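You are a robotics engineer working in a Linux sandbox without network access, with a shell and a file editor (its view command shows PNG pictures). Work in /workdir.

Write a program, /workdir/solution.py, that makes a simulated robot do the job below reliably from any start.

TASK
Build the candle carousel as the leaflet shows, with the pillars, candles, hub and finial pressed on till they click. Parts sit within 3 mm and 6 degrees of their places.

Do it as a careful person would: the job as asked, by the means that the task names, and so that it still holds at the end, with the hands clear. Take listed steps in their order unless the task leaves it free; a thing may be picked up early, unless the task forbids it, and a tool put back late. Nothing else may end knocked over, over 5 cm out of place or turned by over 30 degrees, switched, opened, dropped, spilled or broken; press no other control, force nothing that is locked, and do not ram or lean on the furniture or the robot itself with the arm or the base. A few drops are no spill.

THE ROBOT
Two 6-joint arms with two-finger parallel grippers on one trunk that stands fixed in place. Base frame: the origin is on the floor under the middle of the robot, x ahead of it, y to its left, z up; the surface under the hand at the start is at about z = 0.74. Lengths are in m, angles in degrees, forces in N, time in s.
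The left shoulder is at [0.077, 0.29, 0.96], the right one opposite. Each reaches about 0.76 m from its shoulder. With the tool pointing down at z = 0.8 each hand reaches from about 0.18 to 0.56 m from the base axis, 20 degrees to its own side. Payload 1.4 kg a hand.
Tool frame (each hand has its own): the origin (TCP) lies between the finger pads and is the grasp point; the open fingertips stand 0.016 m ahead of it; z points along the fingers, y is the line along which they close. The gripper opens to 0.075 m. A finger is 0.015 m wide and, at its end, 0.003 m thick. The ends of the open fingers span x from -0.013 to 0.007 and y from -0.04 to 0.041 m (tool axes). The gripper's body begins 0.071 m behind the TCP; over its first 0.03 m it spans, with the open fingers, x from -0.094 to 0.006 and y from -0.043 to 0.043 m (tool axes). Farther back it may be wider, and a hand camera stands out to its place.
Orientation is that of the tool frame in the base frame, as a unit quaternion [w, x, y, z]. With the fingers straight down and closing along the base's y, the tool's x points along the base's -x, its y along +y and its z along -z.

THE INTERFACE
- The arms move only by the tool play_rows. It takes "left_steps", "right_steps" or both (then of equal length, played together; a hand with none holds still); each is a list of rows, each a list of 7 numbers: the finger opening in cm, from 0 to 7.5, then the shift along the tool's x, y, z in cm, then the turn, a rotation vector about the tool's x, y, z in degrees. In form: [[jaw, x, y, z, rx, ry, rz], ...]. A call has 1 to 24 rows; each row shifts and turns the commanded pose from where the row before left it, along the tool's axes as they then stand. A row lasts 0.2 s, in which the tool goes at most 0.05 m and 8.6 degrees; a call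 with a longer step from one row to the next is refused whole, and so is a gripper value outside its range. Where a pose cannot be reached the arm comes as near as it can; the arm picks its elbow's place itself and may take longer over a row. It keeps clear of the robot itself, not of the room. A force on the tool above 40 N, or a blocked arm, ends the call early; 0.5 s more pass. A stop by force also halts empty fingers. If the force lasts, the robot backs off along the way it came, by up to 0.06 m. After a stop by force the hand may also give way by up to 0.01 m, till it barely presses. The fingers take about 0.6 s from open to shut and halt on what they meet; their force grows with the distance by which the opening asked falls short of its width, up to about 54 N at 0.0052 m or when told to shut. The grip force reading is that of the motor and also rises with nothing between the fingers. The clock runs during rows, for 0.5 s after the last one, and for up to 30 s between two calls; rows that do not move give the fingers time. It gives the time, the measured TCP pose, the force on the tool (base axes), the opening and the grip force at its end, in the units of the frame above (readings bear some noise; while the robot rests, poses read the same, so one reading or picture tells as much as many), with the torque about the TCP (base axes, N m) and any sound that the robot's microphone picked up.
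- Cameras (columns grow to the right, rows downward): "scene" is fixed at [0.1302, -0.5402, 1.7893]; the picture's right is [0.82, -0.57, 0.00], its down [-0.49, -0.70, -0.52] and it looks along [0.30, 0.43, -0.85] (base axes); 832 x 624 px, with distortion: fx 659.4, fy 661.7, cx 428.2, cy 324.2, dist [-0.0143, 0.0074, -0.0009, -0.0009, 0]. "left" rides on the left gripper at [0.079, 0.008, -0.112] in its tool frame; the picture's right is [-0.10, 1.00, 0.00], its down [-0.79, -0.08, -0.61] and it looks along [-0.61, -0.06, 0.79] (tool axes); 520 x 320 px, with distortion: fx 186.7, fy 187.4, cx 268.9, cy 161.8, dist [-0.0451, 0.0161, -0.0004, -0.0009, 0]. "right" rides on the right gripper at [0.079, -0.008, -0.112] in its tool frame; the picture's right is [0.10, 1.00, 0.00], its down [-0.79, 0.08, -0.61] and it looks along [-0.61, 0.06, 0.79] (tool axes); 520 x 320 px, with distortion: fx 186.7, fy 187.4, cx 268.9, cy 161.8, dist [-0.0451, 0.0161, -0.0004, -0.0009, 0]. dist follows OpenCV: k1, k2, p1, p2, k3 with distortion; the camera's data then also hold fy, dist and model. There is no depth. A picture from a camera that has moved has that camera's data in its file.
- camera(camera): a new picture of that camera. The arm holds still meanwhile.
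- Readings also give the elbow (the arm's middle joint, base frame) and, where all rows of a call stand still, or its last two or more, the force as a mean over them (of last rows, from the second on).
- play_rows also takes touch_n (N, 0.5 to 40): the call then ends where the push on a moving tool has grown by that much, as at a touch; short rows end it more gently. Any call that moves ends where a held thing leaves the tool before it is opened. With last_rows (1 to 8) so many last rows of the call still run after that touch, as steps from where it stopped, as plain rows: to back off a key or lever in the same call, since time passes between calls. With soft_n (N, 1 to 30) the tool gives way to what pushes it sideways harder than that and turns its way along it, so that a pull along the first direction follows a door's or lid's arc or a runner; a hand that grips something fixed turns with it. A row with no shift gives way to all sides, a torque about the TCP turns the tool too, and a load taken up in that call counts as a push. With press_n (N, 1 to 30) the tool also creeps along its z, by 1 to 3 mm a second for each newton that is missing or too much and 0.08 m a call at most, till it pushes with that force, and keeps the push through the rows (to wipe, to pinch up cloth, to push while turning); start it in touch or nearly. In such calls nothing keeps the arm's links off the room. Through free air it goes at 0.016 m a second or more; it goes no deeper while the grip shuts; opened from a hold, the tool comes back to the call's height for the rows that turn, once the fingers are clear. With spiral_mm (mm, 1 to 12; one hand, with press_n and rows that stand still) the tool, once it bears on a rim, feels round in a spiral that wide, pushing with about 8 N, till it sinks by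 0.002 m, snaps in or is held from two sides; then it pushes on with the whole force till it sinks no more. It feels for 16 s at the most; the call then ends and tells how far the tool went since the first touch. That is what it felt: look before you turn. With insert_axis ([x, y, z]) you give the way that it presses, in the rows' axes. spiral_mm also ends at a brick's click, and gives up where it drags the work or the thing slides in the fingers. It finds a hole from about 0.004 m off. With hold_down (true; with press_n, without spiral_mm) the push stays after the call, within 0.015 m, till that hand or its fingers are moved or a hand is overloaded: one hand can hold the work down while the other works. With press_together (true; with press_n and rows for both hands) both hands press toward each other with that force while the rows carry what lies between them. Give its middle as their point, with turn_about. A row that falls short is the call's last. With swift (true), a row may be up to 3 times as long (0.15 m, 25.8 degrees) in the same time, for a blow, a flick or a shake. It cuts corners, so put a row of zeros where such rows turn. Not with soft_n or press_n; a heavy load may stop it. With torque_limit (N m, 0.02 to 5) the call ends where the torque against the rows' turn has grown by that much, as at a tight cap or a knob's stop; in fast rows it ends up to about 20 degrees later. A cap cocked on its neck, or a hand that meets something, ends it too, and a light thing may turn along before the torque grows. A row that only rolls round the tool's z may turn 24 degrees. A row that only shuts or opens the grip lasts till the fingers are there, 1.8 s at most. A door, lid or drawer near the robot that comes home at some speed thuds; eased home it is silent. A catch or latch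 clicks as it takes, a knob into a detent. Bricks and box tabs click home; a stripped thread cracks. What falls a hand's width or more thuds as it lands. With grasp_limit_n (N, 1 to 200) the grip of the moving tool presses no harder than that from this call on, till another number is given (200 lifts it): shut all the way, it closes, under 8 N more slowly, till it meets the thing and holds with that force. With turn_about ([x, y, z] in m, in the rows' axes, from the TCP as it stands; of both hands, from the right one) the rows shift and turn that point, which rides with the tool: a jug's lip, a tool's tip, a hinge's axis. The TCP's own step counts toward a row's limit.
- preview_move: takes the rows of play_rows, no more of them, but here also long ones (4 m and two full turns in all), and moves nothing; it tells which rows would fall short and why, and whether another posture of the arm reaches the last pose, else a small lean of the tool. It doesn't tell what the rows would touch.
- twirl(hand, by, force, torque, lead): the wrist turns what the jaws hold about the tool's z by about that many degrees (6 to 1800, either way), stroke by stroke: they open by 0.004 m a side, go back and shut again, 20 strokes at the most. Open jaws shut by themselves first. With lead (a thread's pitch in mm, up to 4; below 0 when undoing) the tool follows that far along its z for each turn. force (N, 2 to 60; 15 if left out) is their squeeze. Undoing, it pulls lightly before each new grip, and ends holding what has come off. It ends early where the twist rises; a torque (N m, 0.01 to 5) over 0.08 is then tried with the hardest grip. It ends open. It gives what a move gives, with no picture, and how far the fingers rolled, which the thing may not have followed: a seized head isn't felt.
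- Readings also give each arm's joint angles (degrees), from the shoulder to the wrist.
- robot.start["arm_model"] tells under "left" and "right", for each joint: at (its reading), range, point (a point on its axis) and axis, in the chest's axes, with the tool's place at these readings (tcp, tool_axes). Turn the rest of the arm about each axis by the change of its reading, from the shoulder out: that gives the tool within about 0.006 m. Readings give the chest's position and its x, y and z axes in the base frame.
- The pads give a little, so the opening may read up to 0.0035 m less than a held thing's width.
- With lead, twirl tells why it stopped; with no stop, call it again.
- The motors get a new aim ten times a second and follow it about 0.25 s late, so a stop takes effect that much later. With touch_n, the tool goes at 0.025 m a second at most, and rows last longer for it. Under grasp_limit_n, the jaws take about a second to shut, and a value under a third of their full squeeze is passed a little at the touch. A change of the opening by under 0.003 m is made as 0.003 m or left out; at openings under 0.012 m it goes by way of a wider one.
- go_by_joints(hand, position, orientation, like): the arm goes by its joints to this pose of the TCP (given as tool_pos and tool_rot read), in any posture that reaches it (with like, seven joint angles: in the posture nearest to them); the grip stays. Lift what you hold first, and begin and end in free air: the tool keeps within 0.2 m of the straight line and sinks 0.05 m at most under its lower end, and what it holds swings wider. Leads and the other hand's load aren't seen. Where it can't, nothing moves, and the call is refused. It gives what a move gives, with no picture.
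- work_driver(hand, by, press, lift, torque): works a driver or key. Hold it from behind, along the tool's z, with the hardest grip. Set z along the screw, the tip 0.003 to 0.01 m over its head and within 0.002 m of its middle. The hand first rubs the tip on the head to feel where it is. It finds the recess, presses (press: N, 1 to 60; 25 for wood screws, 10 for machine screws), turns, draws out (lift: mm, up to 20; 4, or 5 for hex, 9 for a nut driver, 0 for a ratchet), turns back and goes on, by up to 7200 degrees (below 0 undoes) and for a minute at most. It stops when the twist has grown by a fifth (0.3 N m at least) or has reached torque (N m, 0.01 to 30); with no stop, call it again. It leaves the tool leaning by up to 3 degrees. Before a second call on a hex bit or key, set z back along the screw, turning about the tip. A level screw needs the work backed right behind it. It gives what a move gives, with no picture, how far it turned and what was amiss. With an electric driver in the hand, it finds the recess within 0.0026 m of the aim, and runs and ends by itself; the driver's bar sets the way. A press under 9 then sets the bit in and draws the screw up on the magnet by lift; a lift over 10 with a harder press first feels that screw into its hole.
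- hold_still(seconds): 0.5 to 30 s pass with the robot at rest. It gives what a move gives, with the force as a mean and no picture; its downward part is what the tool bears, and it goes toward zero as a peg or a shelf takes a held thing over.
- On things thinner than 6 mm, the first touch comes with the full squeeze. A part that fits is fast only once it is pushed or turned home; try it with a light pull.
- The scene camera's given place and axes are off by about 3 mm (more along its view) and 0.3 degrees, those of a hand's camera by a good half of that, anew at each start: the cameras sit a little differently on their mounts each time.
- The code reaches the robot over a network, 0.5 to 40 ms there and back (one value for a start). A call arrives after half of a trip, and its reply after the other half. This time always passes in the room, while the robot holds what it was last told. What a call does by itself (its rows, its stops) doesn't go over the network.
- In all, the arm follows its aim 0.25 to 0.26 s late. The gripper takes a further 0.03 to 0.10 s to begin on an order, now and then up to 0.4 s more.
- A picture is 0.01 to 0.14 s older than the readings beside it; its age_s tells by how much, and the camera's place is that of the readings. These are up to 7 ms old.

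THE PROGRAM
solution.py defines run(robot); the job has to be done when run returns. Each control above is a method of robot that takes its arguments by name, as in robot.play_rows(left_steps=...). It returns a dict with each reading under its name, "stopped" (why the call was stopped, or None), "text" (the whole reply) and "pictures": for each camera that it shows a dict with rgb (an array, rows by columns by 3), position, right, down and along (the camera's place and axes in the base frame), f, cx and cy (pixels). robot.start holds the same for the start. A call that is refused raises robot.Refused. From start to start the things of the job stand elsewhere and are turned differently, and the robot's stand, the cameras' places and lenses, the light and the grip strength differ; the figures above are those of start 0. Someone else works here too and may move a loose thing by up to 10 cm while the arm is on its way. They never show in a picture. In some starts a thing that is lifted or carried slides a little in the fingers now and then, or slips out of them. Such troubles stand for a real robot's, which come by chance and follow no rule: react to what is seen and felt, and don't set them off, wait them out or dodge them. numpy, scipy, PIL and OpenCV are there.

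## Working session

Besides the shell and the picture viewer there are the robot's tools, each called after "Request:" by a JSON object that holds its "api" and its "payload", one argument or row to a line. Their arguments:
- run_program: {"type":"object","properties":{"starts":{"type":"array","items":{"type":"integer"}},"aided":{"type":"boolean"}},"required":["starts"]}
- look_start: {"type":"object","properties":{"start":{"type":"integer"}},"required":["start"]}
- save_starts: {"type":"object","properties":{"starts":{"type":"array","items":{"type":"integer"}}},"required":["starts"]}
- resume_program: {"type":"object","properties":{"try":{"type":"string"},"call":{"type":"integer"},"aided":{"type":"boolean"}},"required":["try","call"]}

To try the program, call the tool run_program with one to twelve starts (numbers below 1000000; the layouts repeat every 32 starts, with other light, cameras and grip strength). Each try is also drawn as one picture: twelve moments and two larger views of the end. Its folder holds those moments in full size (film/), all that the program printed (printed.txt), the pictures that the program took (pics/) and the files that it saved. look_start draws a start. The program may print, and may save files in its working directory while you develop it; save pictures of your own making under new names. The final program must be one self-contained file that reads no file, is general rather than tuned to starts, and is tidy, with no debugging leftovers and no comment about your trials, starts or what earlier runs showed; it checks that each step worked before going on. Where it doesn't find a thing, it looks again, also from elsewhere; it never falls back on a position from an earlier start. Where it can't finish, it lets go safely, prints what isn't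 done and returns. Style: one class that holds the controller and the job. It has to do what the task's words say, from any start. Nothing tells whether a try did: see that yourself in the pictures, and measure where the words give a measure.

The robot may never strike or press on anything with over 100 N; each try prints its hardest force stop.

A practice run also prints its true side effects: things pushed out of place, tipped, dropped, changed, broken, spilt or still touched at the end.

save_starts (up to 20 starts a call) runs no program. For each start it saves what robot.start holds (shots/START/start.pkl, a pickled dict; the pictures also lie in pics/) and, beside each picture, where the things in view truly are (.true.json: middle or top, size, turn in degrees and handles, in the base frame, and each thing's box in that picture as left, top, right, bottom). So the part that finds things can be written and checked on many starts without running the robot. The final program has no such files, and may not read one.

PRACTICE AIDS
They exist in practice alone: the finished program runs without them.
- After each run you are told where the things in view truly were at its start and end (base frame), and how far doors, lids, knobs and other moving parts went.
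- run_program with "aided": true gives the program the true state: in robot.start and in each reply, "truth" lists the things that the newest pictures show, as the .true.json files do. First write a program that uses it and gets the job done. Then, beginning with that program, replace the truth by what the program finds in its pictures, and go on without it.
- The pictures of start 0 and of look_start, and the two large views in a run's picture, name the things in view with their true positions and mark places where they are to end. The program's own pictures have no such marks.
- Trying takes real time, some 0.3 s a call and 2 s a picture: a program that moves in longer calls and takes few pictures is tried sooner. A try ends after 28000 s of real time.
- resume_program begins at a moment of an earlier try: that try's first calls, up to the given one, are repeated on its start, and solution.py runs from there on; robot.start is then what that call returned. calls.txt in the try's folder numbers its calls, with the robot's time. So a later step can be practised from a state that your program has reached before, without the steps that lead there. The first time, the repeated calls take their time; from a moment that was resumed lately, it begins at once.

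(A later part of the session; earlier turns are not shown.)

```bash
cd /workdir && cat src/f_control.py
```

```text
from e_body import *
# ---------------------------------------------------------------- the controller and the job

WIDE, EMPTY = 0.075, 0.003
TOUCHING = np.array([14, 14, 7])     # force readings that the joints' friction does not explain
MOST_LEAD = 0.228                    # of the command over the tool, beyond which the arm counts as blocked
POKE, REGRIP = 60 * DEG, 4.0     # the rotor's turn by one poke, and the cost of gripping anew
SURVEY = ((0.22, 0.12), (0.1, 0.1), (0.12, 0.44), (0.36, 0.42))     # from the table's near edge and to the side
KIT = {"leaflet": 1, "base": 1, "tray": 1, "rack": 1, "yoke": 1, "turntable": 1, "block": 1, "hub": 1, "pillar": 3,
       "candle": 3, "vane": 6, "tree": 3, "finial": 1}


class Trouble(Exception):
    """A step that did not work as planned."""


@dataclass(eq=False)
class Arm:
    name: str
    foot: np.ndarray
    hand: Frame                 # anchored at the reading
    camera: Frame
    fingers: list
    command: np.ndarray
    jaw: float = WIDE
    opening: float = WIDE
    joints: np.ndarray = None
    force: np.ndarray = None
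    load: Frame = None
    wish: Place = None          # where the load is to go


@dataclass(order=True)
class Sighting:
    """A pose that a picture suggests for a thing, with the share of its edges that are seen there."""
    merit: float = 0
    share: float = 0
    T: np.ndarray = field(default=None, compare=False)
    holder: Frame = field(default=None, compare=False)
    size: int = field(default=0, compare=False)
    hits: float = field(default=0, compare=False)


@dataclass
class Station:
    """A place for a part, after a turn of the rotor: by arm and grip, the cost of holding it there and the tool's pose."""
    place: Place
    turn: float
    penalty: float
    costs: np.ndarray
    tools: np.ndarray


@dataclass(eq=False)
class Move:
    """One carry (or, with no grip, drag) of a part to a place, after a turn of the rotor.

    `hold` is the tool's pose: for a carry in the part's frame, for a fingertip on one of its handles in the room.
    """
    cost: float = np.inf
    part: Frame = None
    arm: Arm = None
    grip: Grip = None
    hold: np.ndarray = None
    place: Place = None
    turn: float = 0.0
    handle: int = 0

    def __lt__(self, other):
        return self.cost < other.cost


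class Carousel:
    """Finds the kit's parts, builds the carousel from them and checks each step."""

    def __init__(self, robot):
        self.robot = robot
        self.state, self.covariance, self.used = np.zeros(330), np.zeros((330, 330)), 0
        self.things, self.robot_parts, self.snaps, self.pops = [], [], 0, 0
        self.arms = [self.make_arm(name, robot.start) for name in HANDS]
        self.scene = self.track(Frame(camera_pose(robot.start["pictures"]["scene"])), spread(3, 0.3, 4))
        self.kit = [Frame(pose(), None, kind, SHAPES[kind]) for kind, count in KIT.items() for _ in range(count)]
        self.table, self.rng, self.tried = np.array([(0.35, -0.5), (0.8, 0.6)]), np.random.default_rng(0), []
        self.probe, self.fallen, self.restless, self.served, self.homes = Frame(pose()), set(), set(), set(), set()
        self.pressings, self.patience, self.setbacks, self.attempt, self.failures = {}, 15, 0, pose(), []
        self.seats = {kind: [Place(self.first(host), at, depth, force) for at in poses]
                      for kind, (host, poses, depth, force) in SEATS.items()}
        self.read(robot.start)

    def first(self, kind):
        return next(thing for thing in self.kit if thing.kind == kind)

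    def riders(self, thing):
        """The thing and the known things that move with it."""
        return [rider for rider in self.things if any(frame is thing for frame, _, _ in lineage(rider))]

    def other(self, arm):
        return self.arms[1 - self.arms.index(arm)]

    def make_arm(self, name, start):
        reading = tool_pose(start, name)
        hand = self.track(Frame(reading), ARM_SPREAD)
        hand.error[6:10] = SAG
        camera = self.track(Frame(inv(reading) @ camera_pose(start["pictures"][name]), hand), spread(1.8, 0.2))
        fingers = [Frame(pose(), hand, "finger", shape) for shape in FINGER_SHAPES]
        self.robot_parts += fingers + [Frame(pose(), hand, "palm", PALM_SHAPE)]
        foot = np.add(start["chest position"], start["arm_model"][name]["point"][0])
        return Arm(name, foot, hand, camera, fingers, reading)

    # ------------------------------------------------------------ the joint estimate

    def track(self, frame, deviations):
        """Let the frame's error start afresh at zero with these standard deviations."""
        if not len(frame.rows):
            frame.rows = np.arange(self.used, self.used + len(deviations))
            frame.error, frame.basis = self.state[self.used:self.used + len(deviations)], np.eye(6, len(deviations))
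            self.used += len(deviations)
        frame.error[:] = self.covariance[frame.rows] = self.covariance[:, frame.rows] = 0
        self.loosen(frame, deviations)
        return frame

    def loosen(self, frame, deviations):
        self.covariance[frame.rows, frame.rows] += deviations ** 2

    def assume(self, thing, T, parent, deviations, pivot=None):
        """Take the thing to have pose T and to move with that parent; it may be turned about its pivot."""
        thing.parent, thing.anchor = parent, T if parent is None else inv(parent.T) @ T
        self.track(thing, deviations)
        thing.basis[:3, 3:] = skew(thing.anchor[:3, :3] @ (thing.shape.centre if pivot is None else pivot))

    def doubt(self, frame):
        """Standard deviations of the frame's pose in its parent."""
        return np.sqrt(np.diag(frame.basis @ self.covariance[np.ix_(frame.rows, frame.rows)] @ frame.basis.T))

    def fit(self, views, wanted, free, reaches, prior=None):
        """Move the free frames till the wanted things' outlines lie on the pictures' edges.

        Returns the outlines, and the rows and information with which `learn` narrows the covariance.
        """
        rows = np.concatenate([frame.rows for frame in free])
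        prior = self.state.copy() if prior is None else prior
        spread_of, found, information = self.covariance[np.ix_(rows, rows)], [], np.zeros((len(rows), len(rows)))
        for stage, reach in enumerate(reaches):
            if stage % 2 == 0:
                found = [o for view in views for o in outlines(view, wanted, self.things + self.robot_parts, reach=reach)]
            for _ in range(2 if found else 0):
                rates, offsets, trust = edge_equations(found, free, reach)
                drift = (self.state - prior)[rows]
                offsets = offsets + rates @ drift
                for scale in (reach, 0.5 * reach, max(0.6, 0.3 * reach)):
                    weight = trust / (1 + ((offsets - rates @ drift) / scale) ** 2) ** 2 / max(1, reach / 2) ** 2
                    information = rates.T @ (rates * weight[:, None])
                    gain = np.linalg.solve(np.eye(len(rows)) + information @ spread_of, rates.T @ (weight * offsets))
                    drift = spread_of @ gain
                self.state[:] = prior + self.covariance[:, rows] @ gain
        for outline in found:
            match(outline, 1.5)
        return found, (rows, information)

    def learn(self, rows, information):
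        columns = self.covariance[:, rows]
        self.covariance -= columns @ np.linalg.solve(np.eye(len(rows)) + information @ columns[rows],
                                                     information) @ columns.T
        self.covariance = (self.covariance + self.covariance.T) / 2

    # ------------------------------------------------------------ moving

    def read(self, reply):
        """Take over the readings of both arms."""
        for arm in self.arms:
            joints = np.delete(reply[arm.name + "_joint angles"], 2) * DEG
            if arm.joints is not None:
                rows, kept = arm.hand.rows[-6:], math.exp(-np.linalg.norm(joints - arm.joints) / (25 * DEG))
                self.state[rows] *= kept
                self.covariance[rows] *= kept
                self.covariance[:, rows] *= kept
                self.covariance[rows, rows] += (1 - kept ** 2) * SLACK ** 2
            arm.joints, arm.opening, arm.force = joints, reply[arm.name + "_opening"], reply[arm.name + "_ft_force"]
            arm.hand.anchor, arm.hand.basis = tool_pose(reply, arm.name), error_basis(arm, joints)
            for finger, sign in zip(arm.fingers, (1, -1)):
                finger.anchor = pose(sign * arm.opening / 2 * Y)

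    def play(self, arm, targets, firm=False, **options):
        """Command the tool through these poses, one row each where they are near enough.

        Tells whether the arm could follow; a stop by force is a trouble unless the move is meant to be firm.
        """
        targets = [T for start, end in zip([arm.command, *targets], targets) for T in line(start, end, 0.048)]
        for first in range(0, len(targets), 24):
            rows, command = [], arm.command
            for T in targets[first:first + 24]:
                step = inv(command) @ T
                row = np.r_[100 * arm.jaw, 100 * step[:3, 3], rotvec(step[:3, :3]) / DEG].round(2)
                command = command @ pose(row[1:4] / 100, rot(row[4:] * DEG))
                rows.append(row.tolist())
            try:
                reply = self.robot.play_rows(**{arm.name + "_steps": rows}, **options)
            except self.robot.Refused as refusal:
                raise Trouble(f"a move was refused: {refusal}") from refusal
            self.read(reply)
            heard = "".join(reply["text"].split("heard:")[1:])
            self.snaps += heard.count("snap") + heard.count("click")
            self.pops += heard.count("pop")
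            held_up = reply["stopped"] or "out of reach" in reply["text"]
            arm.command = arm.hand.anchor if held_up else command
            if arm.load and arm.opening < EMPTY:
                raise Trouble(f"the {arm.load.kind} slipped out")
            if reply["stopped"] and not firm:
                raise Trouble(f"the {arm.name} arm was stopped")
            if held_up:
                return False
        return True

    def glide(self, arm, goal, stride=0.012, **options):
        """Move the tool straight to a true pose."""
        return self.play(arm, line(arm.command, reading_for(arm, goal), stride), **options)

    def set_jaw(self, arm, jaw, **options):
        arm.jaw = min(jaw, WIDE)
        self.play(arm, [arm.command], firm=True, **options)

    def settle(self, arm, goal, across, along):
        """Creep to a true pose despite friction, unless something is in the way."""
        for _ in range(6):
            miss = gap(arm.hand.T, goal)
            if np.linalg.norm(miss[:2]) < across and abs(miss[2]) < along or (np.abs(arm.force) > TOUCHING).any():
                break
            self.play(arm, line(arm.command, nudged(arm.command, miss * (1, 1, 0.8, 0.5, 0.5, 0.5)), 0.006))

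    def rotor(self):
        """The built-in things that turn with the turntable."""
        return [thing for thing in self.riders(self.first("turntable")) if thing.seat]

    def turning(self, turn):
        """The motion of the rotor when it is turned so far."""
        axle = self.seats["turntable"][0].T
        return axle @ spin(turn) @ inv(axle)

    def solids(self, ignored=None, turn=0.0):
        """What an arm has to keep clear of, also as it would stand after a turn of the rotor."""
        rotor, motion = self.rotor() if turn else (), self.turning(turn)
        return [(TRUNK, pose())] + [(thing.shape, motion @ thing.T if thing in rotor else thing.T)
                                    for thing in self.things if thing is not ignored]

    def room(self, arm, q, balls, solids):
        """The arm's clearance from the solids and from the other arm in each of these postures."""
        other = self.other(arm)
        centres, radii = body_balls(arm, q, balls)
        theirs, their_radii = body_balls(other, other.joints[None], BULK)
        ours, our_radii = body_balls(arm, q, BULK)
        apart = np.linalg.norm(ours[:, :, None] - theirs[0], axis=-1) - our_radii[:, None] - their_radii
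        return np.minimum(clearance(centres, radii, solids), apart.min((1, 2)))

    def route(self, arm, goal):
        """A clear way to a true pose, as postures with their clearances."""
        balls = hand_balls(max(arm.jaw, arm.opening))
        balls = np.vstack([balls, load_balls(arm.load)]) if arm.load else balls
        solids, start = self.solids(arm.load), arm.hand.T
        (first, last), (_, slack) = joints_for(arm, np.array([start, goal]))
        if slack < -3 * DEG:
            raise Trouble(f"out of the {arm.name} arm's reach")
        ends = self.room(arm, np.array([first, last]), balls, solids)
        for batch, plans in enumerate(via_postures(arm, start, goal, self.rng)):
            paths = [posture_path(arm, [first, *vias, last]) for vias in plans]
            rooms = np.split(self.room(arm, np.vstack([q for q, _ in paths]), balls, solids),
                             np.cumsum([len(q) for q, _ in paths])[:-1])
            options = []
            for (q, travelled), room in zip(paths, rooms):
                away = np.maximum(np.array([travelled, travelled[-1] - travelled]) - 0.06, 0)
                needed = np.minimum((np.minimum(ends - 2 * MM, 0.8 * ends)[:, None] + 0.15 * away).min(0), (14 - batch) * MM)
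                if (room >= needed).all():
                    options.append(((np.diff(travelled) / stride_for(room[1:])).sum(), q, travelled, room))
            if options:
                return min(options, key=lambda option: option[0])[1:]
        raise Trouble(f"no clear way for the {arm.name} arm")

    def travel(self, arm, goal):
        """Move to a true pose around whatever stands in the way, slowly where there is little room."""
        for _ in range(3):
            q, travelled, room = self.route(arm, goal)
            stride = np.minimum(stride_for(room), 0.012 + 0.4 * np.minimum(travelled, travelled[-1] - travelled))
            clock = np.r_[0, np.cumsum(np.diff(travelled) / np.minimum(stride[1:], stride[:-1]))]
            ticks = np.linspace(0, clock[-1], math.ceil(clock[-1] + 0.01) + 1)[1:]
            q = np.stack([np.interp(ticks, clock, column) for column in q.T], 1)
            if self.play(arm, list(reading_for(arm, linkage(arm, q)[2]))):
                arm.command = nudged(arm.command, gap(arm.command, arm.hand.anchor) * (0.3, 0.3, 0.45, 0.3, 0.3, 0.3))
                return
            if np.linalg.norm(gap(arm.hand.T, goal) * (1, 1, 1, 0.1, 0.1, 0.1)) < 15 * MM:
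                return
        raise Trouble(f"the {arm.name} arm falls short")

    def park(self, arm):
        if np.abs(arm.joints - PARKED).max() > 10 * DEG:
            self.travel(arm, linkage(arm, PARKED)[2])

    # ------------------------------------------------------------ looking

    def picture(self, arm=None):
        name = arm.name if arm else "scene"
        return make_view(self.robot.camera(camera=name)["pictures"][name], arm.camera if arm else self.scene)

    def look(self, arm=None):
        return self.align(self.picture(arm))

    def align(self, view):
        """Bring the estimate into line with a picture."""
        arm, prior = next((arm for arm in self.arms if arm.camera is view.camera), None), self.state.copy()
        wanted = self.things + (arm.fingers if arm and not arm.load else [])
        free = list({frame: 0 for end in wanted + [view.camera] for frame, _, _ in lineage(end) if len(frame.rows)})
        for thing in self.things:
            self.loosen(thing, spread(0.1, 0.05, 0.03))
        unsure = self.doubt(arm.hand)[3:].max() / DEG if arm else 0
        if unsure > 0.6:
            fixed = [thing for thing in wanted if thing.parent is not arm.hand]
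            turn = best_turn(view, outlines(view, fixed, self.things + self.robot_parts, 6, 8), min(6, 2.5 * unsure))
            nudge = gap(arm.hand.T, view.T @ pose(R=rot(turn)) @ inv(arm.camera.local))
            pull = self.covariance[:, arm.hand.rows] @ arm.hand.basis.T
            self.state += pull @ np.linalg.solve(arm.hand.basis @ pull[arm.hand.rows], nudge)
        found, evidence = self.fit([view], wanted, free, (6, 4, 3, 2, 1.5) if unsure > 0.6 else (4, 3, 2, 1.5), prior)
        self.learn(*evidence)
        view.cache["found"] = found
        return view

    def pick(self, view, thing, anchors, bias=0):
        """Give a thing the anchor at which a picture shows most edges of it and of what it bears, or the first one."""
        merits = []
        for thing.anchor in anchors:
            found = outlines(view, self.riders(thing), self.things + self.robot_parts)
            for outline in found:
                match(outline, 2)
            merits.append(sum((o.trust * np.exp(-(o.offsets / 2.5) ** 2) - 0.3).sum() for o in found))
        merits[0] += bias
        thing.anchor = anchors[np.argmax(merits)]
        self.note("pick", thing.kind, gap(anchors[0], thing.anchor) / np.repeat([MM, DEG], 3), bias, int(max(merits) - merits[0]), int(max(merits) - np.median(merits)))

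    def find_spin(self, view, thing, most, bias=0):
        """Spin a thing by the angle up to `most` that fits a picture best."""
        self.pick(view, thing, thing.anchor @ spin(np.r_[0, np.arange(-most, most + 0.01, 3 * DEG)]), bias)
        self.loosen(thing, spread(0, 0, 0, 3))
```

```bash
cd /workdir && cat src/e_body.py src/b2_parts.py
```

```text
from d2_detect import *
# ---------------------------------------------------------------- the robot's body and its clearance

# Sections of a finger in mm: z, the range of x, and how far its faces lie outside the jaw's gap.
FINGER = np.array([(16, -6.3, 3.8, 0, 3.3), (-5, -22.4, 3, 0, 7.3), (-53.5, -76, 7.8, 4.9, 21), (-72, -90, 8, 5, 23)])
TRUNK = make_shape([cone for y in (-300, 300) for cone in lathe([(858, 50), (990, 50)], DARK, (60, y))],
                   [box(-100, 173, -444, 444, 804, 858, DARK)], 100)
FAR = 0.04      # a clearance that counts as free


def finger_shape(sign):
    rings = [[(x0, sign * inner, z), (x1, sign * inner, z), (x1, sign * outer, z), (x0, sign * outer, z)]
             for z, x0, x1, inner, outer in FINGER]
    return make_shape([], [(np.array(b + a), DARK) for a, b in zip(rings, rings[1:])], 2)


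def finger_balls():
    """Balls (x, y, z, radius) that fill the finger on the +y side of a shut gripper."""
    balls = []
    for z in (14.3, 10, 5, -1, -8, -17, -28, -42, -60):
        x0, x1, inner, outer = (np.interp(-z, -FINGER[:, 0], column) for column in FINGER.T[1:])
        radius = (outer - inner) / 2
        count = round((x1 - x0) / (2 * radius + 3)) + 1
        balls += [(x, inner + radius, z, radius) for x in np.linspace(x0 + radius, x1 - radius, count)]
    return np.array(balls + [(-84, 14, -66, 16)]) * MM


FINGER_SHAPES = [finger_shape(1), finger_shape(-1)]
PALM_SHAPE = make_shape([], [box(-94, 6, -43, 43, -100, -64, DARK)], 4)
FINGER_BALLS = finger_balls()
HAND_BALLS = np.array([(x, y, -84, 22) for x in (-82, -57, -32, -8) for y in (-33, -11, 11, 33)]
                      + [(-44, 0, z, 36) for z in (-115, -145, -175)]
                      + [(x, 0, -122, 14) for x in (0, 20, 40, 60)] + [(85, 0, -120, 27)]) * MM


def hand_balls(opening):
    finger = FINGER_BALLS + [0, opening / 2, 0, 0]
    return np.vstack([finger, finger * [1, -1, 1, 1], HAND_BALLS])


def load_balls(load):
    """Balls on the edges of a held thing, in tool axes."""
    points = outline_points(load.shape, X)[0]
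    points = points[np.unique((points / (7 * MM)).round(), axis=0, return_index=True)[1]]
    return np.c_[apply(load.local, points), np.full(len(points), 2 * MM)]


def body_balls(arm, q, balls):
    """Centres (posture by ball) and radii of the balls that ride on the tool and of those on the links."""
    points, axes, T = linkage(arm, q)
    shoulder, elbow, knuckle, centre = (points[:, k] for k in (1, 2, 3, 4))
    links = [(elbow + share * (shoulder - elbow), 55) for share in (0, 0.3)]
    links += [(knuckle + share * (elbow - knuckle), 50) for share in (0, 0.25, 0.5, 0.75)]
    motor = -0.055 * SIDE[arm.name] * axes[:, 4]
    links += [(centre + motor, 42), ((centre + knuckle) / 2 + motor, 42)]
    riding = balls[:, :3] @ T[:, :3, :3].transpose(0, 2, 1) + T[:, None, :3, 3]
    return (np.concatenate([riding, np.stack([p for p, _ in links], 1)], 1),
            np.r_[balls[:, 3], [r * MM for _, r in links]])


def distance(shape, points):
    """How far points in its own frame lie outside a shape (an underestimate near sharp corners)."""
    best = np.full(len(points), np.inf)
    radial = {}
    for x, y, z0, z1, r0, r1, material in shape.cones:
        if material != HOLE:
            if (x, y) not in radial:
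                radial[x, y] = np.hypot(points[:, 0] - x, points[:, 1] - y)
            level = np.clip(points[:, 2], z0, z1)
            out, over = radial[x, y] - r0 - (r1 - r0) * (level - z0) / (z1 - z0), np.abs(points[:, 2] - level)
            best = np.minimum(best, np.where(over > 0, np.hypot(np.maximum(out, 0), over), np.maximum(out, level - z1)))
    for planes in shape.planes[shape.hull_material != HOLE]:
        best = np.minimum(best, (points @ planes[:, :3].T + planes[:, 3]).max(1))
    return best


def clearance(centres, radii, solids, bulk_weight=1.0):
    """For each posture, the least gap (up to FAR) between its balls and the table or the (shape, pose) pairs.

    The gaps of the big balls, which model the robot roughly, may be made to count for less.
    """
    gaps = np.minimum(centres[..., 2] - TABLE_Z - radii, FAR)
    flat, radii = centres.reshape(-1, 3), np.broadcast_to(radii, gaps.shape).ravel()
    gaps, xs = gaps.ravel(), np.ascontiguousarray(flat.T)
    for shape, T in solids:
        outline = apply(T, shape.edge_points)
        low, high = outline.min(0) - FAR, outline.max(0) + FAR
        near = np.flatnonzero((xs[2] - radii < high[2]) & (np.abs(2 * xs[1] - low[1] - high[1])
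                                                          < high[1] - low[1] + 2 * radii))
        near = near[np.abs(2 * xs[0, near] - low[0] - high[0]) < high[0] - low[0] + 2 * radii[near]]
        if len(near):
            gaps[near] = np.minimum(gaps[near], distance(shape, apply(inv(T), flat[near])) - radii[near])
    gaps = np.where((radii > 15 * MM) & (gaps < FAR), bulk_weight * gaps, gaps)
    return gaps.reshape(centres.shape[:2]).min(1)


PARKED = np.array([-55, -5, 75, 65, 90, 0]) * DEG
BULK = np.array([(0, 0, -10, 50), (-45, 0, -65, 75), (-44, 0, -150, 45), (85, 0, -120, 35)]) * MM


def stride_for(room):
    return np.clip(0.008 + 0.9 * room, 0.01, 0.042)


def posture_path(arm, corners):
    """Postures along straight lines in joint space, and a length in which the tool's turn counts too."""
    q = np.vstack([corners[0]] + [np.linspace(a, b, math.ceil(np.abs((b - a) * LEVERS).sum() / 0.025) + 2)[1:]
                                  for a, b in zip(corners, corners[1:])])
    T = linkage(arm, q)[2]
    turns = np.linalg.norm(np.diff(T[:, :3, :3], axis=0), axis=(1, 2)) / math.sqrt(2)
    steps = np.maximum(np.linalg.norm(np.diff(T[:, :3, 3], axis=0), axis=1), 0.3 * turns)
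    return q, np.r_[0, np.cumsum(np.maximum(steps, 0.2 * np.abs(np.diff(q, axis=0)).max(1)) + 1e-6)]


LEVERS = np.array([0.5, 0.4, 0.35, 0.2, 0.15, 0.1])


def via_postures(arm, start, goal, rng):
    """Batches of ever more roundabout choices of postures to pass between two poses."""
    def within_reach(*tools):
        q, slack = joints_for(arm, np.array(tools))
        return [list(q)] if slack.min() > 3 * DEG else []

    def lifted(T, height, back):
        return raised(T, height) @ pose(-back * Z)

    plans = [[]]
    for top in (0, 0.87, 0.95, 1.02):
        for back in (0, 0.06):
            plans += within_reach(*(lifted(T, max(0.03, top - T[2, 3] - back), back) for T in (start, goal)))
    yield plans
    ends = joints_for(arm, np.array([start, goal]))[0]
    for _ in range(8):
        plans = []
        for _ in range(40):
            aside = [pose(polar(*rng.uniform(0, (0.14 * rng.integers(2), 6.3, 0.02)))) @ T for T in (start, goal)]
            out, back = (sum(within_reach(T) + within_reach(lifted(T, *rng.uniform(0, (0.2, 0.1)))), []) for T in aside)
            middle = ends[0] + rng.random(6) * (ends[1] - ends[0]) + rng.normal(0, 12 * DEG, 6)
            middle[1:3] += rng.random() * (PARKED[1:3] - middle[1:3])
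            middle = np.clip(middle, JOINT_RANGE[:, 0] + 8 * DEG, JOINT_RANGE[:, 1] - 8 * DEG)
            plans.append(out + [middle] * rng.integers(2) + back[::-1])
        yield plans
from b_shapes import *
# ---------------------------------------------------------------- the kit, in mm

TABLE_Z = 0.74
THIRDS = np.arange(3) * 120 * DEG
SIXTHS = np.arange(6) * 60 * DEG
PILLAR_SPOTS = [tuple(polar(73.2, a + 90 * DEG)[:2]) for a in THIRDS]
CUP_SPOTS = [tuple(polar(98.2, a + 30 * DEG)[:2]) for a in THIRDS]
TREE_SPOTS = [tuple(polar(34, a + 90 * DEG)[:2]) for a in THIRDS]
RACK_COLUMNS = (-52, 0, 52)
TRAY_HOLES = [(x, y) for x in (-75, 75) for y in (-75, 0, 75)]
BLADE = [(40.6, 7.4), (61.3, 17.4), (103, 22.3), (108.6, 16.9)]


def kit_shapes():
    base = lathe([(0, 115.1), (15.7, 115.1)], BROWN) + lathe([(15.7, 8.6), (24.4, 8.6)], BRASS) + round_hole(24.4, 3.7)
    yoke = lathe([(9.7, 13.7), (24.1, 13.7)], BROWN) + round_hole(24.1, 4.7)
    turntable = lathe([(0, 3.5, STEEL), (23.8, 3.5), (23.8, 52.1), (32.5, 52.1), (32.5, 6.9), (118.5, 6.9), (122.4, 8.6),
                       (128.6, 3.7, STEEL), (197, 3.7)], PALE)
    for pillar, cup, tree in zip(PILLAR_SPOTS, CUP_SPOTS, TREE_SPOTS):
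        base += round_hole(15.7, 4.9, pillar) + round_hole(29.5, 6.7, cup)
        base += lathe([(15.7, 14.4), (18.4, 14.4), (18.4, 9.7), (29.5, 9.7)], BRASS, cup)
        yoke += lathe([(0, 14), (9.7, 14)], BROWN, pillar) + round_hole(9.7, 5.7, pillar)
        turntable += round_hole(32.5, 3.9, tree)
    rails = [box(x - 14, x + 14, -105.5, 105.5, 6, 24.3, TAN) for x in (-75, 75)]
    blade = prism(BLADE + [(x, -y) for x, y in BLADE[::-1]], -0.8, 0.8, PALE, pose((0, 0, 5.5), rot(X * 30 * DEG)))
    return {
        "base": make_shape(base, spacing=3),
        "rack": make_shape([cone for x, r in ((-55, 4.5), (0, 7.6), (55, 4.5)) for y in RACK_COLUMNS
                            for cone in round_hole(19.3, r, (x, y))], [box(-78, 78, -75, 75, 0, 19.3, TAN)], 3),
        "block": make_shape(round_hole(28.3, 4.5), [box(-40, 40, -40, 40, 0, 28.3, TAN)], 3),
        "tray": make_shape([], [box(-95.5, 95.5, -105.5, 105.5, 0, 6, TAN)] + rails
                           + [square_hole(24.3, 3.6, pose((*at, 0))) for at in TRAY_HOLES], 3),
        "turntable": make_shape(turntable, spacing=2),
        "tree": make_shape(lathe([(0, 3.5, BROWN), (8.6, 3.5), (8.6, 12.9), (19.7, 12.9), (26.5, 8.5), (26.5, 10.8),
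                                  (35.5, 10.8), (42.6, 4.6), (42.6, 7.8), (63.5, 0.3)], GREEN)),
        "pillar": make_shape(lathe([(0, 4.4), (8.5, 4.4), (8.5, 8.9), (15, 8.9, RED), (18.8, 8.9), (24, 8.9), (28, 6.5),
                                    (33.5, 8.6), (39, 7), (75, 8.2), (111, 7), (116.5, 8.6), (122, 6.5), (126.3, 8.9),
                                    (131, 8.9, RED), (134.9, 8.9), (140, 8.9), (140, 4.6), (149.5, 4.6)], PALE)),
        "candle": make_shape(lathe([(0, 6.9), (67, 6.9), (71.5, 3.5)], RED)),
        "yoke": make_shape(yoke, [prism([(17, 0), (14, 73.2), (-14, 73.2), (-17, 0)], 0, 9.7, BROWN, spin(a))
                                  for a in THIRDS], 2),
        "hub": make_shape(lathe([(0, 19.8), (11.8, 19.8), (11.8, 27.8), (29.2, 27.8), (29.2, 2.9, TAN), (40.7, 2.9)], RED),
                          [square_hole(29.2, 4.1, spin(a) @ pose((18.9, 0, 0))) for a in SIXTHS]),
        "vane": make_shape([], [box(-3.3, 3.3, -3.3, 3.3, -12, 0, PALE), box(-4.5, 42.3, -4.9, 4.9, 0, 10.7, PALE),
                                blade]),
        "leaflet": make_shape([], [box(0, 2, -210, 210, 0, 297, PAPER, pose(R=about(Y, 30 * DEG))),
                                   box(0, 188, -210, 210, 0, 1, PAPER)], 6),
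        "finial": make_shape(lathe([(0, 7.8), (12, 7.8), (17, 9.3), (23, 9.3), (31, 6.5), (46, 0.4)], BRASS)),
    }


SHAPES = kit_shapes()
```

```bash
cd /workdir && cat ed.py && cat t_pick.py && cat t_ck.py && grep -n "TOUCH\|HANDLES\|FINGERTIP\|rolling" src/*.py | cut -c1-170 && sed -n 1,113p src/a_geometry.py | grep -n "def \|^[A-Z_]* =" && grep -n "def \|^[A-Z_, ]* =" src/a2_kinematics.py src/d2_detect.py | cut -c1-200
```

```text
def edit(p,*pairs):
    p='/workdir/src/'+p; s=open(p).read()
    for old,new in pairs:
        if isinstance(old,tuple):
            i=s.index(old[0]); j=s.index(old[1],i) if old[1] else len(s); s=s[:i]+new+s[j:]
        else:
            assert s.count(old)==1,(p,old,s.count(old)); s=s.replace(old,new)
    open(p,'w').write(s)
from t_plan import *
for n in range(int(sys.argv[1]),32,2):
    s,rng=world(n); o=[]
    for p in s.loose():
        if p.kind in('tree','vane','finial','turntable','hub','yoke'):
            st=s.station(p,s.spot(p)); c=st.costs+grip_table(p.kind)[0]
            if c.min()>2.6: o.append('%s(%d,%d)t%d:%.1f/%d'%(p.kind[:3],*(apply(p.T,p.shape.centre)[:2]/MM),tilt_of(p.T)/DEG,c.min(),np.isfinite(c).sum()))
    print(n,*o,flush=True)
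"""load a checkpoint offline: from t_ck import *; s=ck('043_start9/c893')"""
from dev import *
class Fake:
    start=None; Refused=Exception
def ck(path):
    os.makedirs('/tmp/w',exist_ok=True); os.chdir('/tmp/w')
    s=Dev.restore(Fake(),f'/workdir/runs/{path}.ck'); s.p=lambda *a:print(*a); return s
src/e2_grips.py:6:FINGERTIP = np.array([-1, 0, 16]) * MM
src/e2_grips.py:41:                rolling = grips_at((x, 0, 5.4), 9.8, depth, cost + 0.8, heading, side * 15 * DEG)[6:21]
src/e2_grips.py:42:                grips += [replace(grip, becomes=other) for grip, other in zip(rolling, square)]
src/e2_grips.py:73:def rolling(part, heading):
src/e2_grips.py:75:    return 0 if part.kind in HANDLES else np.linalg.norm(np.cross(part.T[:3, 2], polar(1, heading))) ** 2
src/e2_grips.py:124:HANDLES = {"vane": np.array([(68, 0, 5), (95, 0, 5)]) * MM, "yoke": np.array([polar(55, a + 90 * DEG) for a in THIRDS]) * MM}
src/e2_grips.py:142:TOUCHES = (hand_axes(ALL_ROUND[:, None, None], PITCHES[13:21, None]) @ about(Z, np.arange(-2, 3) * 45 * DEG)).reshape(-1, 3, 3)
src/e2_grips.py:143:TIP_BALLS = TOUCHES @ hand_balls(0)[hand_balls(0)[:, 2] > 14 * MM, :3].T
src/e2_grips.py:144:TOUCH_POINTS = TIP_BALLS[np.arange(len(TOUCHES)), :, TIP_BALLS[:, 2].argmin(1)] - 2 * MM * Z
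src/f_control.py:5:TOUCHING = np.array([14, 14, 7])     # force readings that the joints' friction does not explain
src/f_control.py:226:            if np.linalg.norm(miss[:2]) < across and abs(miss[2]) < along or (np.abs(arm.force) > TOUCHING).any():
src/h_plan.py:179:            costs, tools = 1 + TOUCHES[:, 2, 2], [pose(point - TOUCH_POINTS, TOUCHES) for point, _ in waypoints]
src/h_plan.py:202:        above = apply(part.T, HANDLES.get(part.kind, [part.shape.centre])) + 0.3 * Z
src/h_plan.py:223:                cost += 30 * max(0.02 - self.gaps(part, T).min(), 0) + 6 * rolling(part, angle)
src/i_job.py:325:        self.play(arm, line(arm.command, straining(arm, start, apply(start, FINGERTIP), 0), 0.008)
src/i_job.py:326:                  + [straining(arm, tool, apply(tool, FINGERTIP), force) for tool, force in zip(tools, forces)])
10:MM = 1e-3
11:DEG = math.pi / 180
13:HANDS = ("left", "right")
18:def unit(v):
22:def within(v, length):
27:def skew(v):
31:def rot(v):
38:def rotvec(R):
42:def pose(p=(0, 0, 0), R=np.eye(3)):
50:def inv(T):
54:def apply(T, points):
58:def about(axis, angles):
64:def spin(angle):
68:def nudged(T, d):
73:def gap(A, B):
78:def line(start, end, stride):
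85:def raised(T, height):
89:def swing(a, b):
95:def yaw_of(T):
99:def tilt_of(T):
103:def wrap(angle, period=2 * math.pi):
107:def polar(radius, angle, z=0.0):
111:def hand_axes(heading, pitch=0.0):
src/a2_kinematics.py:4:SIDE = {"left": -1, "right": 1}
src/a2_kinematics.py:5:SHOULDER = np.array([0.0201, 0, 0.0409])                    # from the first joint
src/a2_kinematics.py:6:UPPER_ARM, FOREARM, WRIST_LINK = 0.264, np.array([0.245, 0, 0.06]), 0.0741
src/a2_kinematics.py:7:WRIST_TO_TCP = np.array([0.0441, 0, 0.1663])                # tool axes
src/a2_kinematics.py:8:FLANGE_TO_TOOL = np.array([[0, 0, 1], [0, 1, 0], [-1, 0, 0.0]])
src/a2_kinematics.py:9:JOINT_RANGE = np.array([(-110, 110), (-30, 118), (2, 175), (-88, 88), (2, 178), (-118, 118)]) * DEG
src/a2_kinematics.py:12:def linkage(arm, q):
src/a2_kinematics.py:30:def joints_for(arm, T):
src/a2_kinematics.py:35:    M = about(Z, -heading) @ T[..., :3, :3] @ FLANGE_TO_TOOL.T
src/a2_kinematics.py:51:LINK_MASSES = ((2, 0.65), (3, 0.6), (4, 0.35), (5, 0.7))     # the joint at which each lies, kg
src/a2_kinematics.py:52:SAG = np.array([0, 0, 0.5, 1.0]) * DEG                      # per N m, joints 2 to 5
src/a2_kinematics.py:53:SLACK = np.r_[[0.7 * MM] * 3, [0.25 * DEG] * 3]
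src/a2_kinematics.py:54:ARM_SPREAD = np.r_[np.array([1, 1, 1, 2.5, 2.5, 2.5]) * DEG, np.array([0.15, 0.2, 1, 1.5]) * DEG,
src/a2_kinematics.py:58:def error_basis(arm, q):
src/a2_kinematics.py:72:def reading_for(arm, T):
src/a2_kinematics.py:80:GIVE = np.array([0.75, 0.75, 0.75, 6.3, 6.3, 6.3]) * DEG     # of the soft joints, per N m
src/a2_kinematics.py:83:def straining(arm, tool, point, force):
src/a2_kinematics.py:90:def softness(arm, q):
src/a2_kinematics.py:96:def tool_pose(reply, name):
src/d2_detect.py:5:TINTS = [(TABLE, -0.18, 0.20, 4.95, 0.035, 0.04, 0.25), (TABLE, -0.16, 0.28, 4.5, 0.05, 0.07, 0.3),
src/d2_detect.py:12:ALL_ROUND = np.arange(24) * 15 * DEG
src/d2_detect.py:13:SYMMETRY = {"vane": ALL_ROUND[:1], "yoke": THIRDS, "base": THIRDS, "turntable": THIRDS, "hub": SIXTHS,
src/d2_detect.py:17:def share_table():
src/d2_detect.py:27:def resting(kind, roll, pitch):
src/d2_detect.py:28:    R = about(Y, pitch * DEG) @ about(X, roll * DEG)
src/d2_detect.py:32:SHARES = share_table()
src/d2_detect.py:34:RESTS = dict.fromkeys(SHAPES, [(0, 0)]) | {
src/d2_detect.py:37:FALLS = {"turntable": [(0, 106)], "candle": [(0, 0)], "finial": [(0, 0)], "hub": [(0, 56), (0, 90), (0, 155)],
src/d2_detect.py:39:SOCKETS = {kind: [("rack", pose(np.array([x, y, z]) * MM)) for x in rows for y in RACK_COLUMNS]
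src/d2_detect.py:45:def sunflower(count):
src/d2_detect.py:51:DIRECTIONS = np.c_[unit(sunflower(90)) * np.sqrt(1 - np.linspace(-0.99, 0.99, 90) ** 2)[:, None], np.linspace(-0.99, 0.99, 90)]
src/d2_detect.py:55:def surface(kind):
src/d2_detect.py:73:def colour_codes(view):
src/d2_detect.py:89:def make_canvas(view, things, table):
src/d2_detect.py:99:def paint(canvas, things):
src/d2_detect.py:107:def gains_at(canvas, u, v, material):
src/d2_detect.py:114:def colour_fit(canvas, kind, poses):
src/d2_detect.py:130:def alike(kind, A, B):
src/d2_detect.py:137:def main_material(kind):
src/d2_detect.py:142:def blobs(canvas, kind):
src/d2_detect.py:156:def guesses(canvas, kind, rests, perching, blob, rng):
src/d2_detect.py:180:FLAT = ("leaflet", "base", "tray", "rack", "block", "yoke", "hub")
src/d2_detect.py:181:PERCHING = ("vane", "tree", "pillar", "candle", "finial", "hub")
src/d2_detect.py:182:TURNS = {"base": np.arange(8, 120, 8), "tray": [90], "rack": [90], "turntable": np.arange(15, 120, 15), "hub": [20, 40]}
src/d2_detect.py:185:def nearest_turn(T, near, turns):
```

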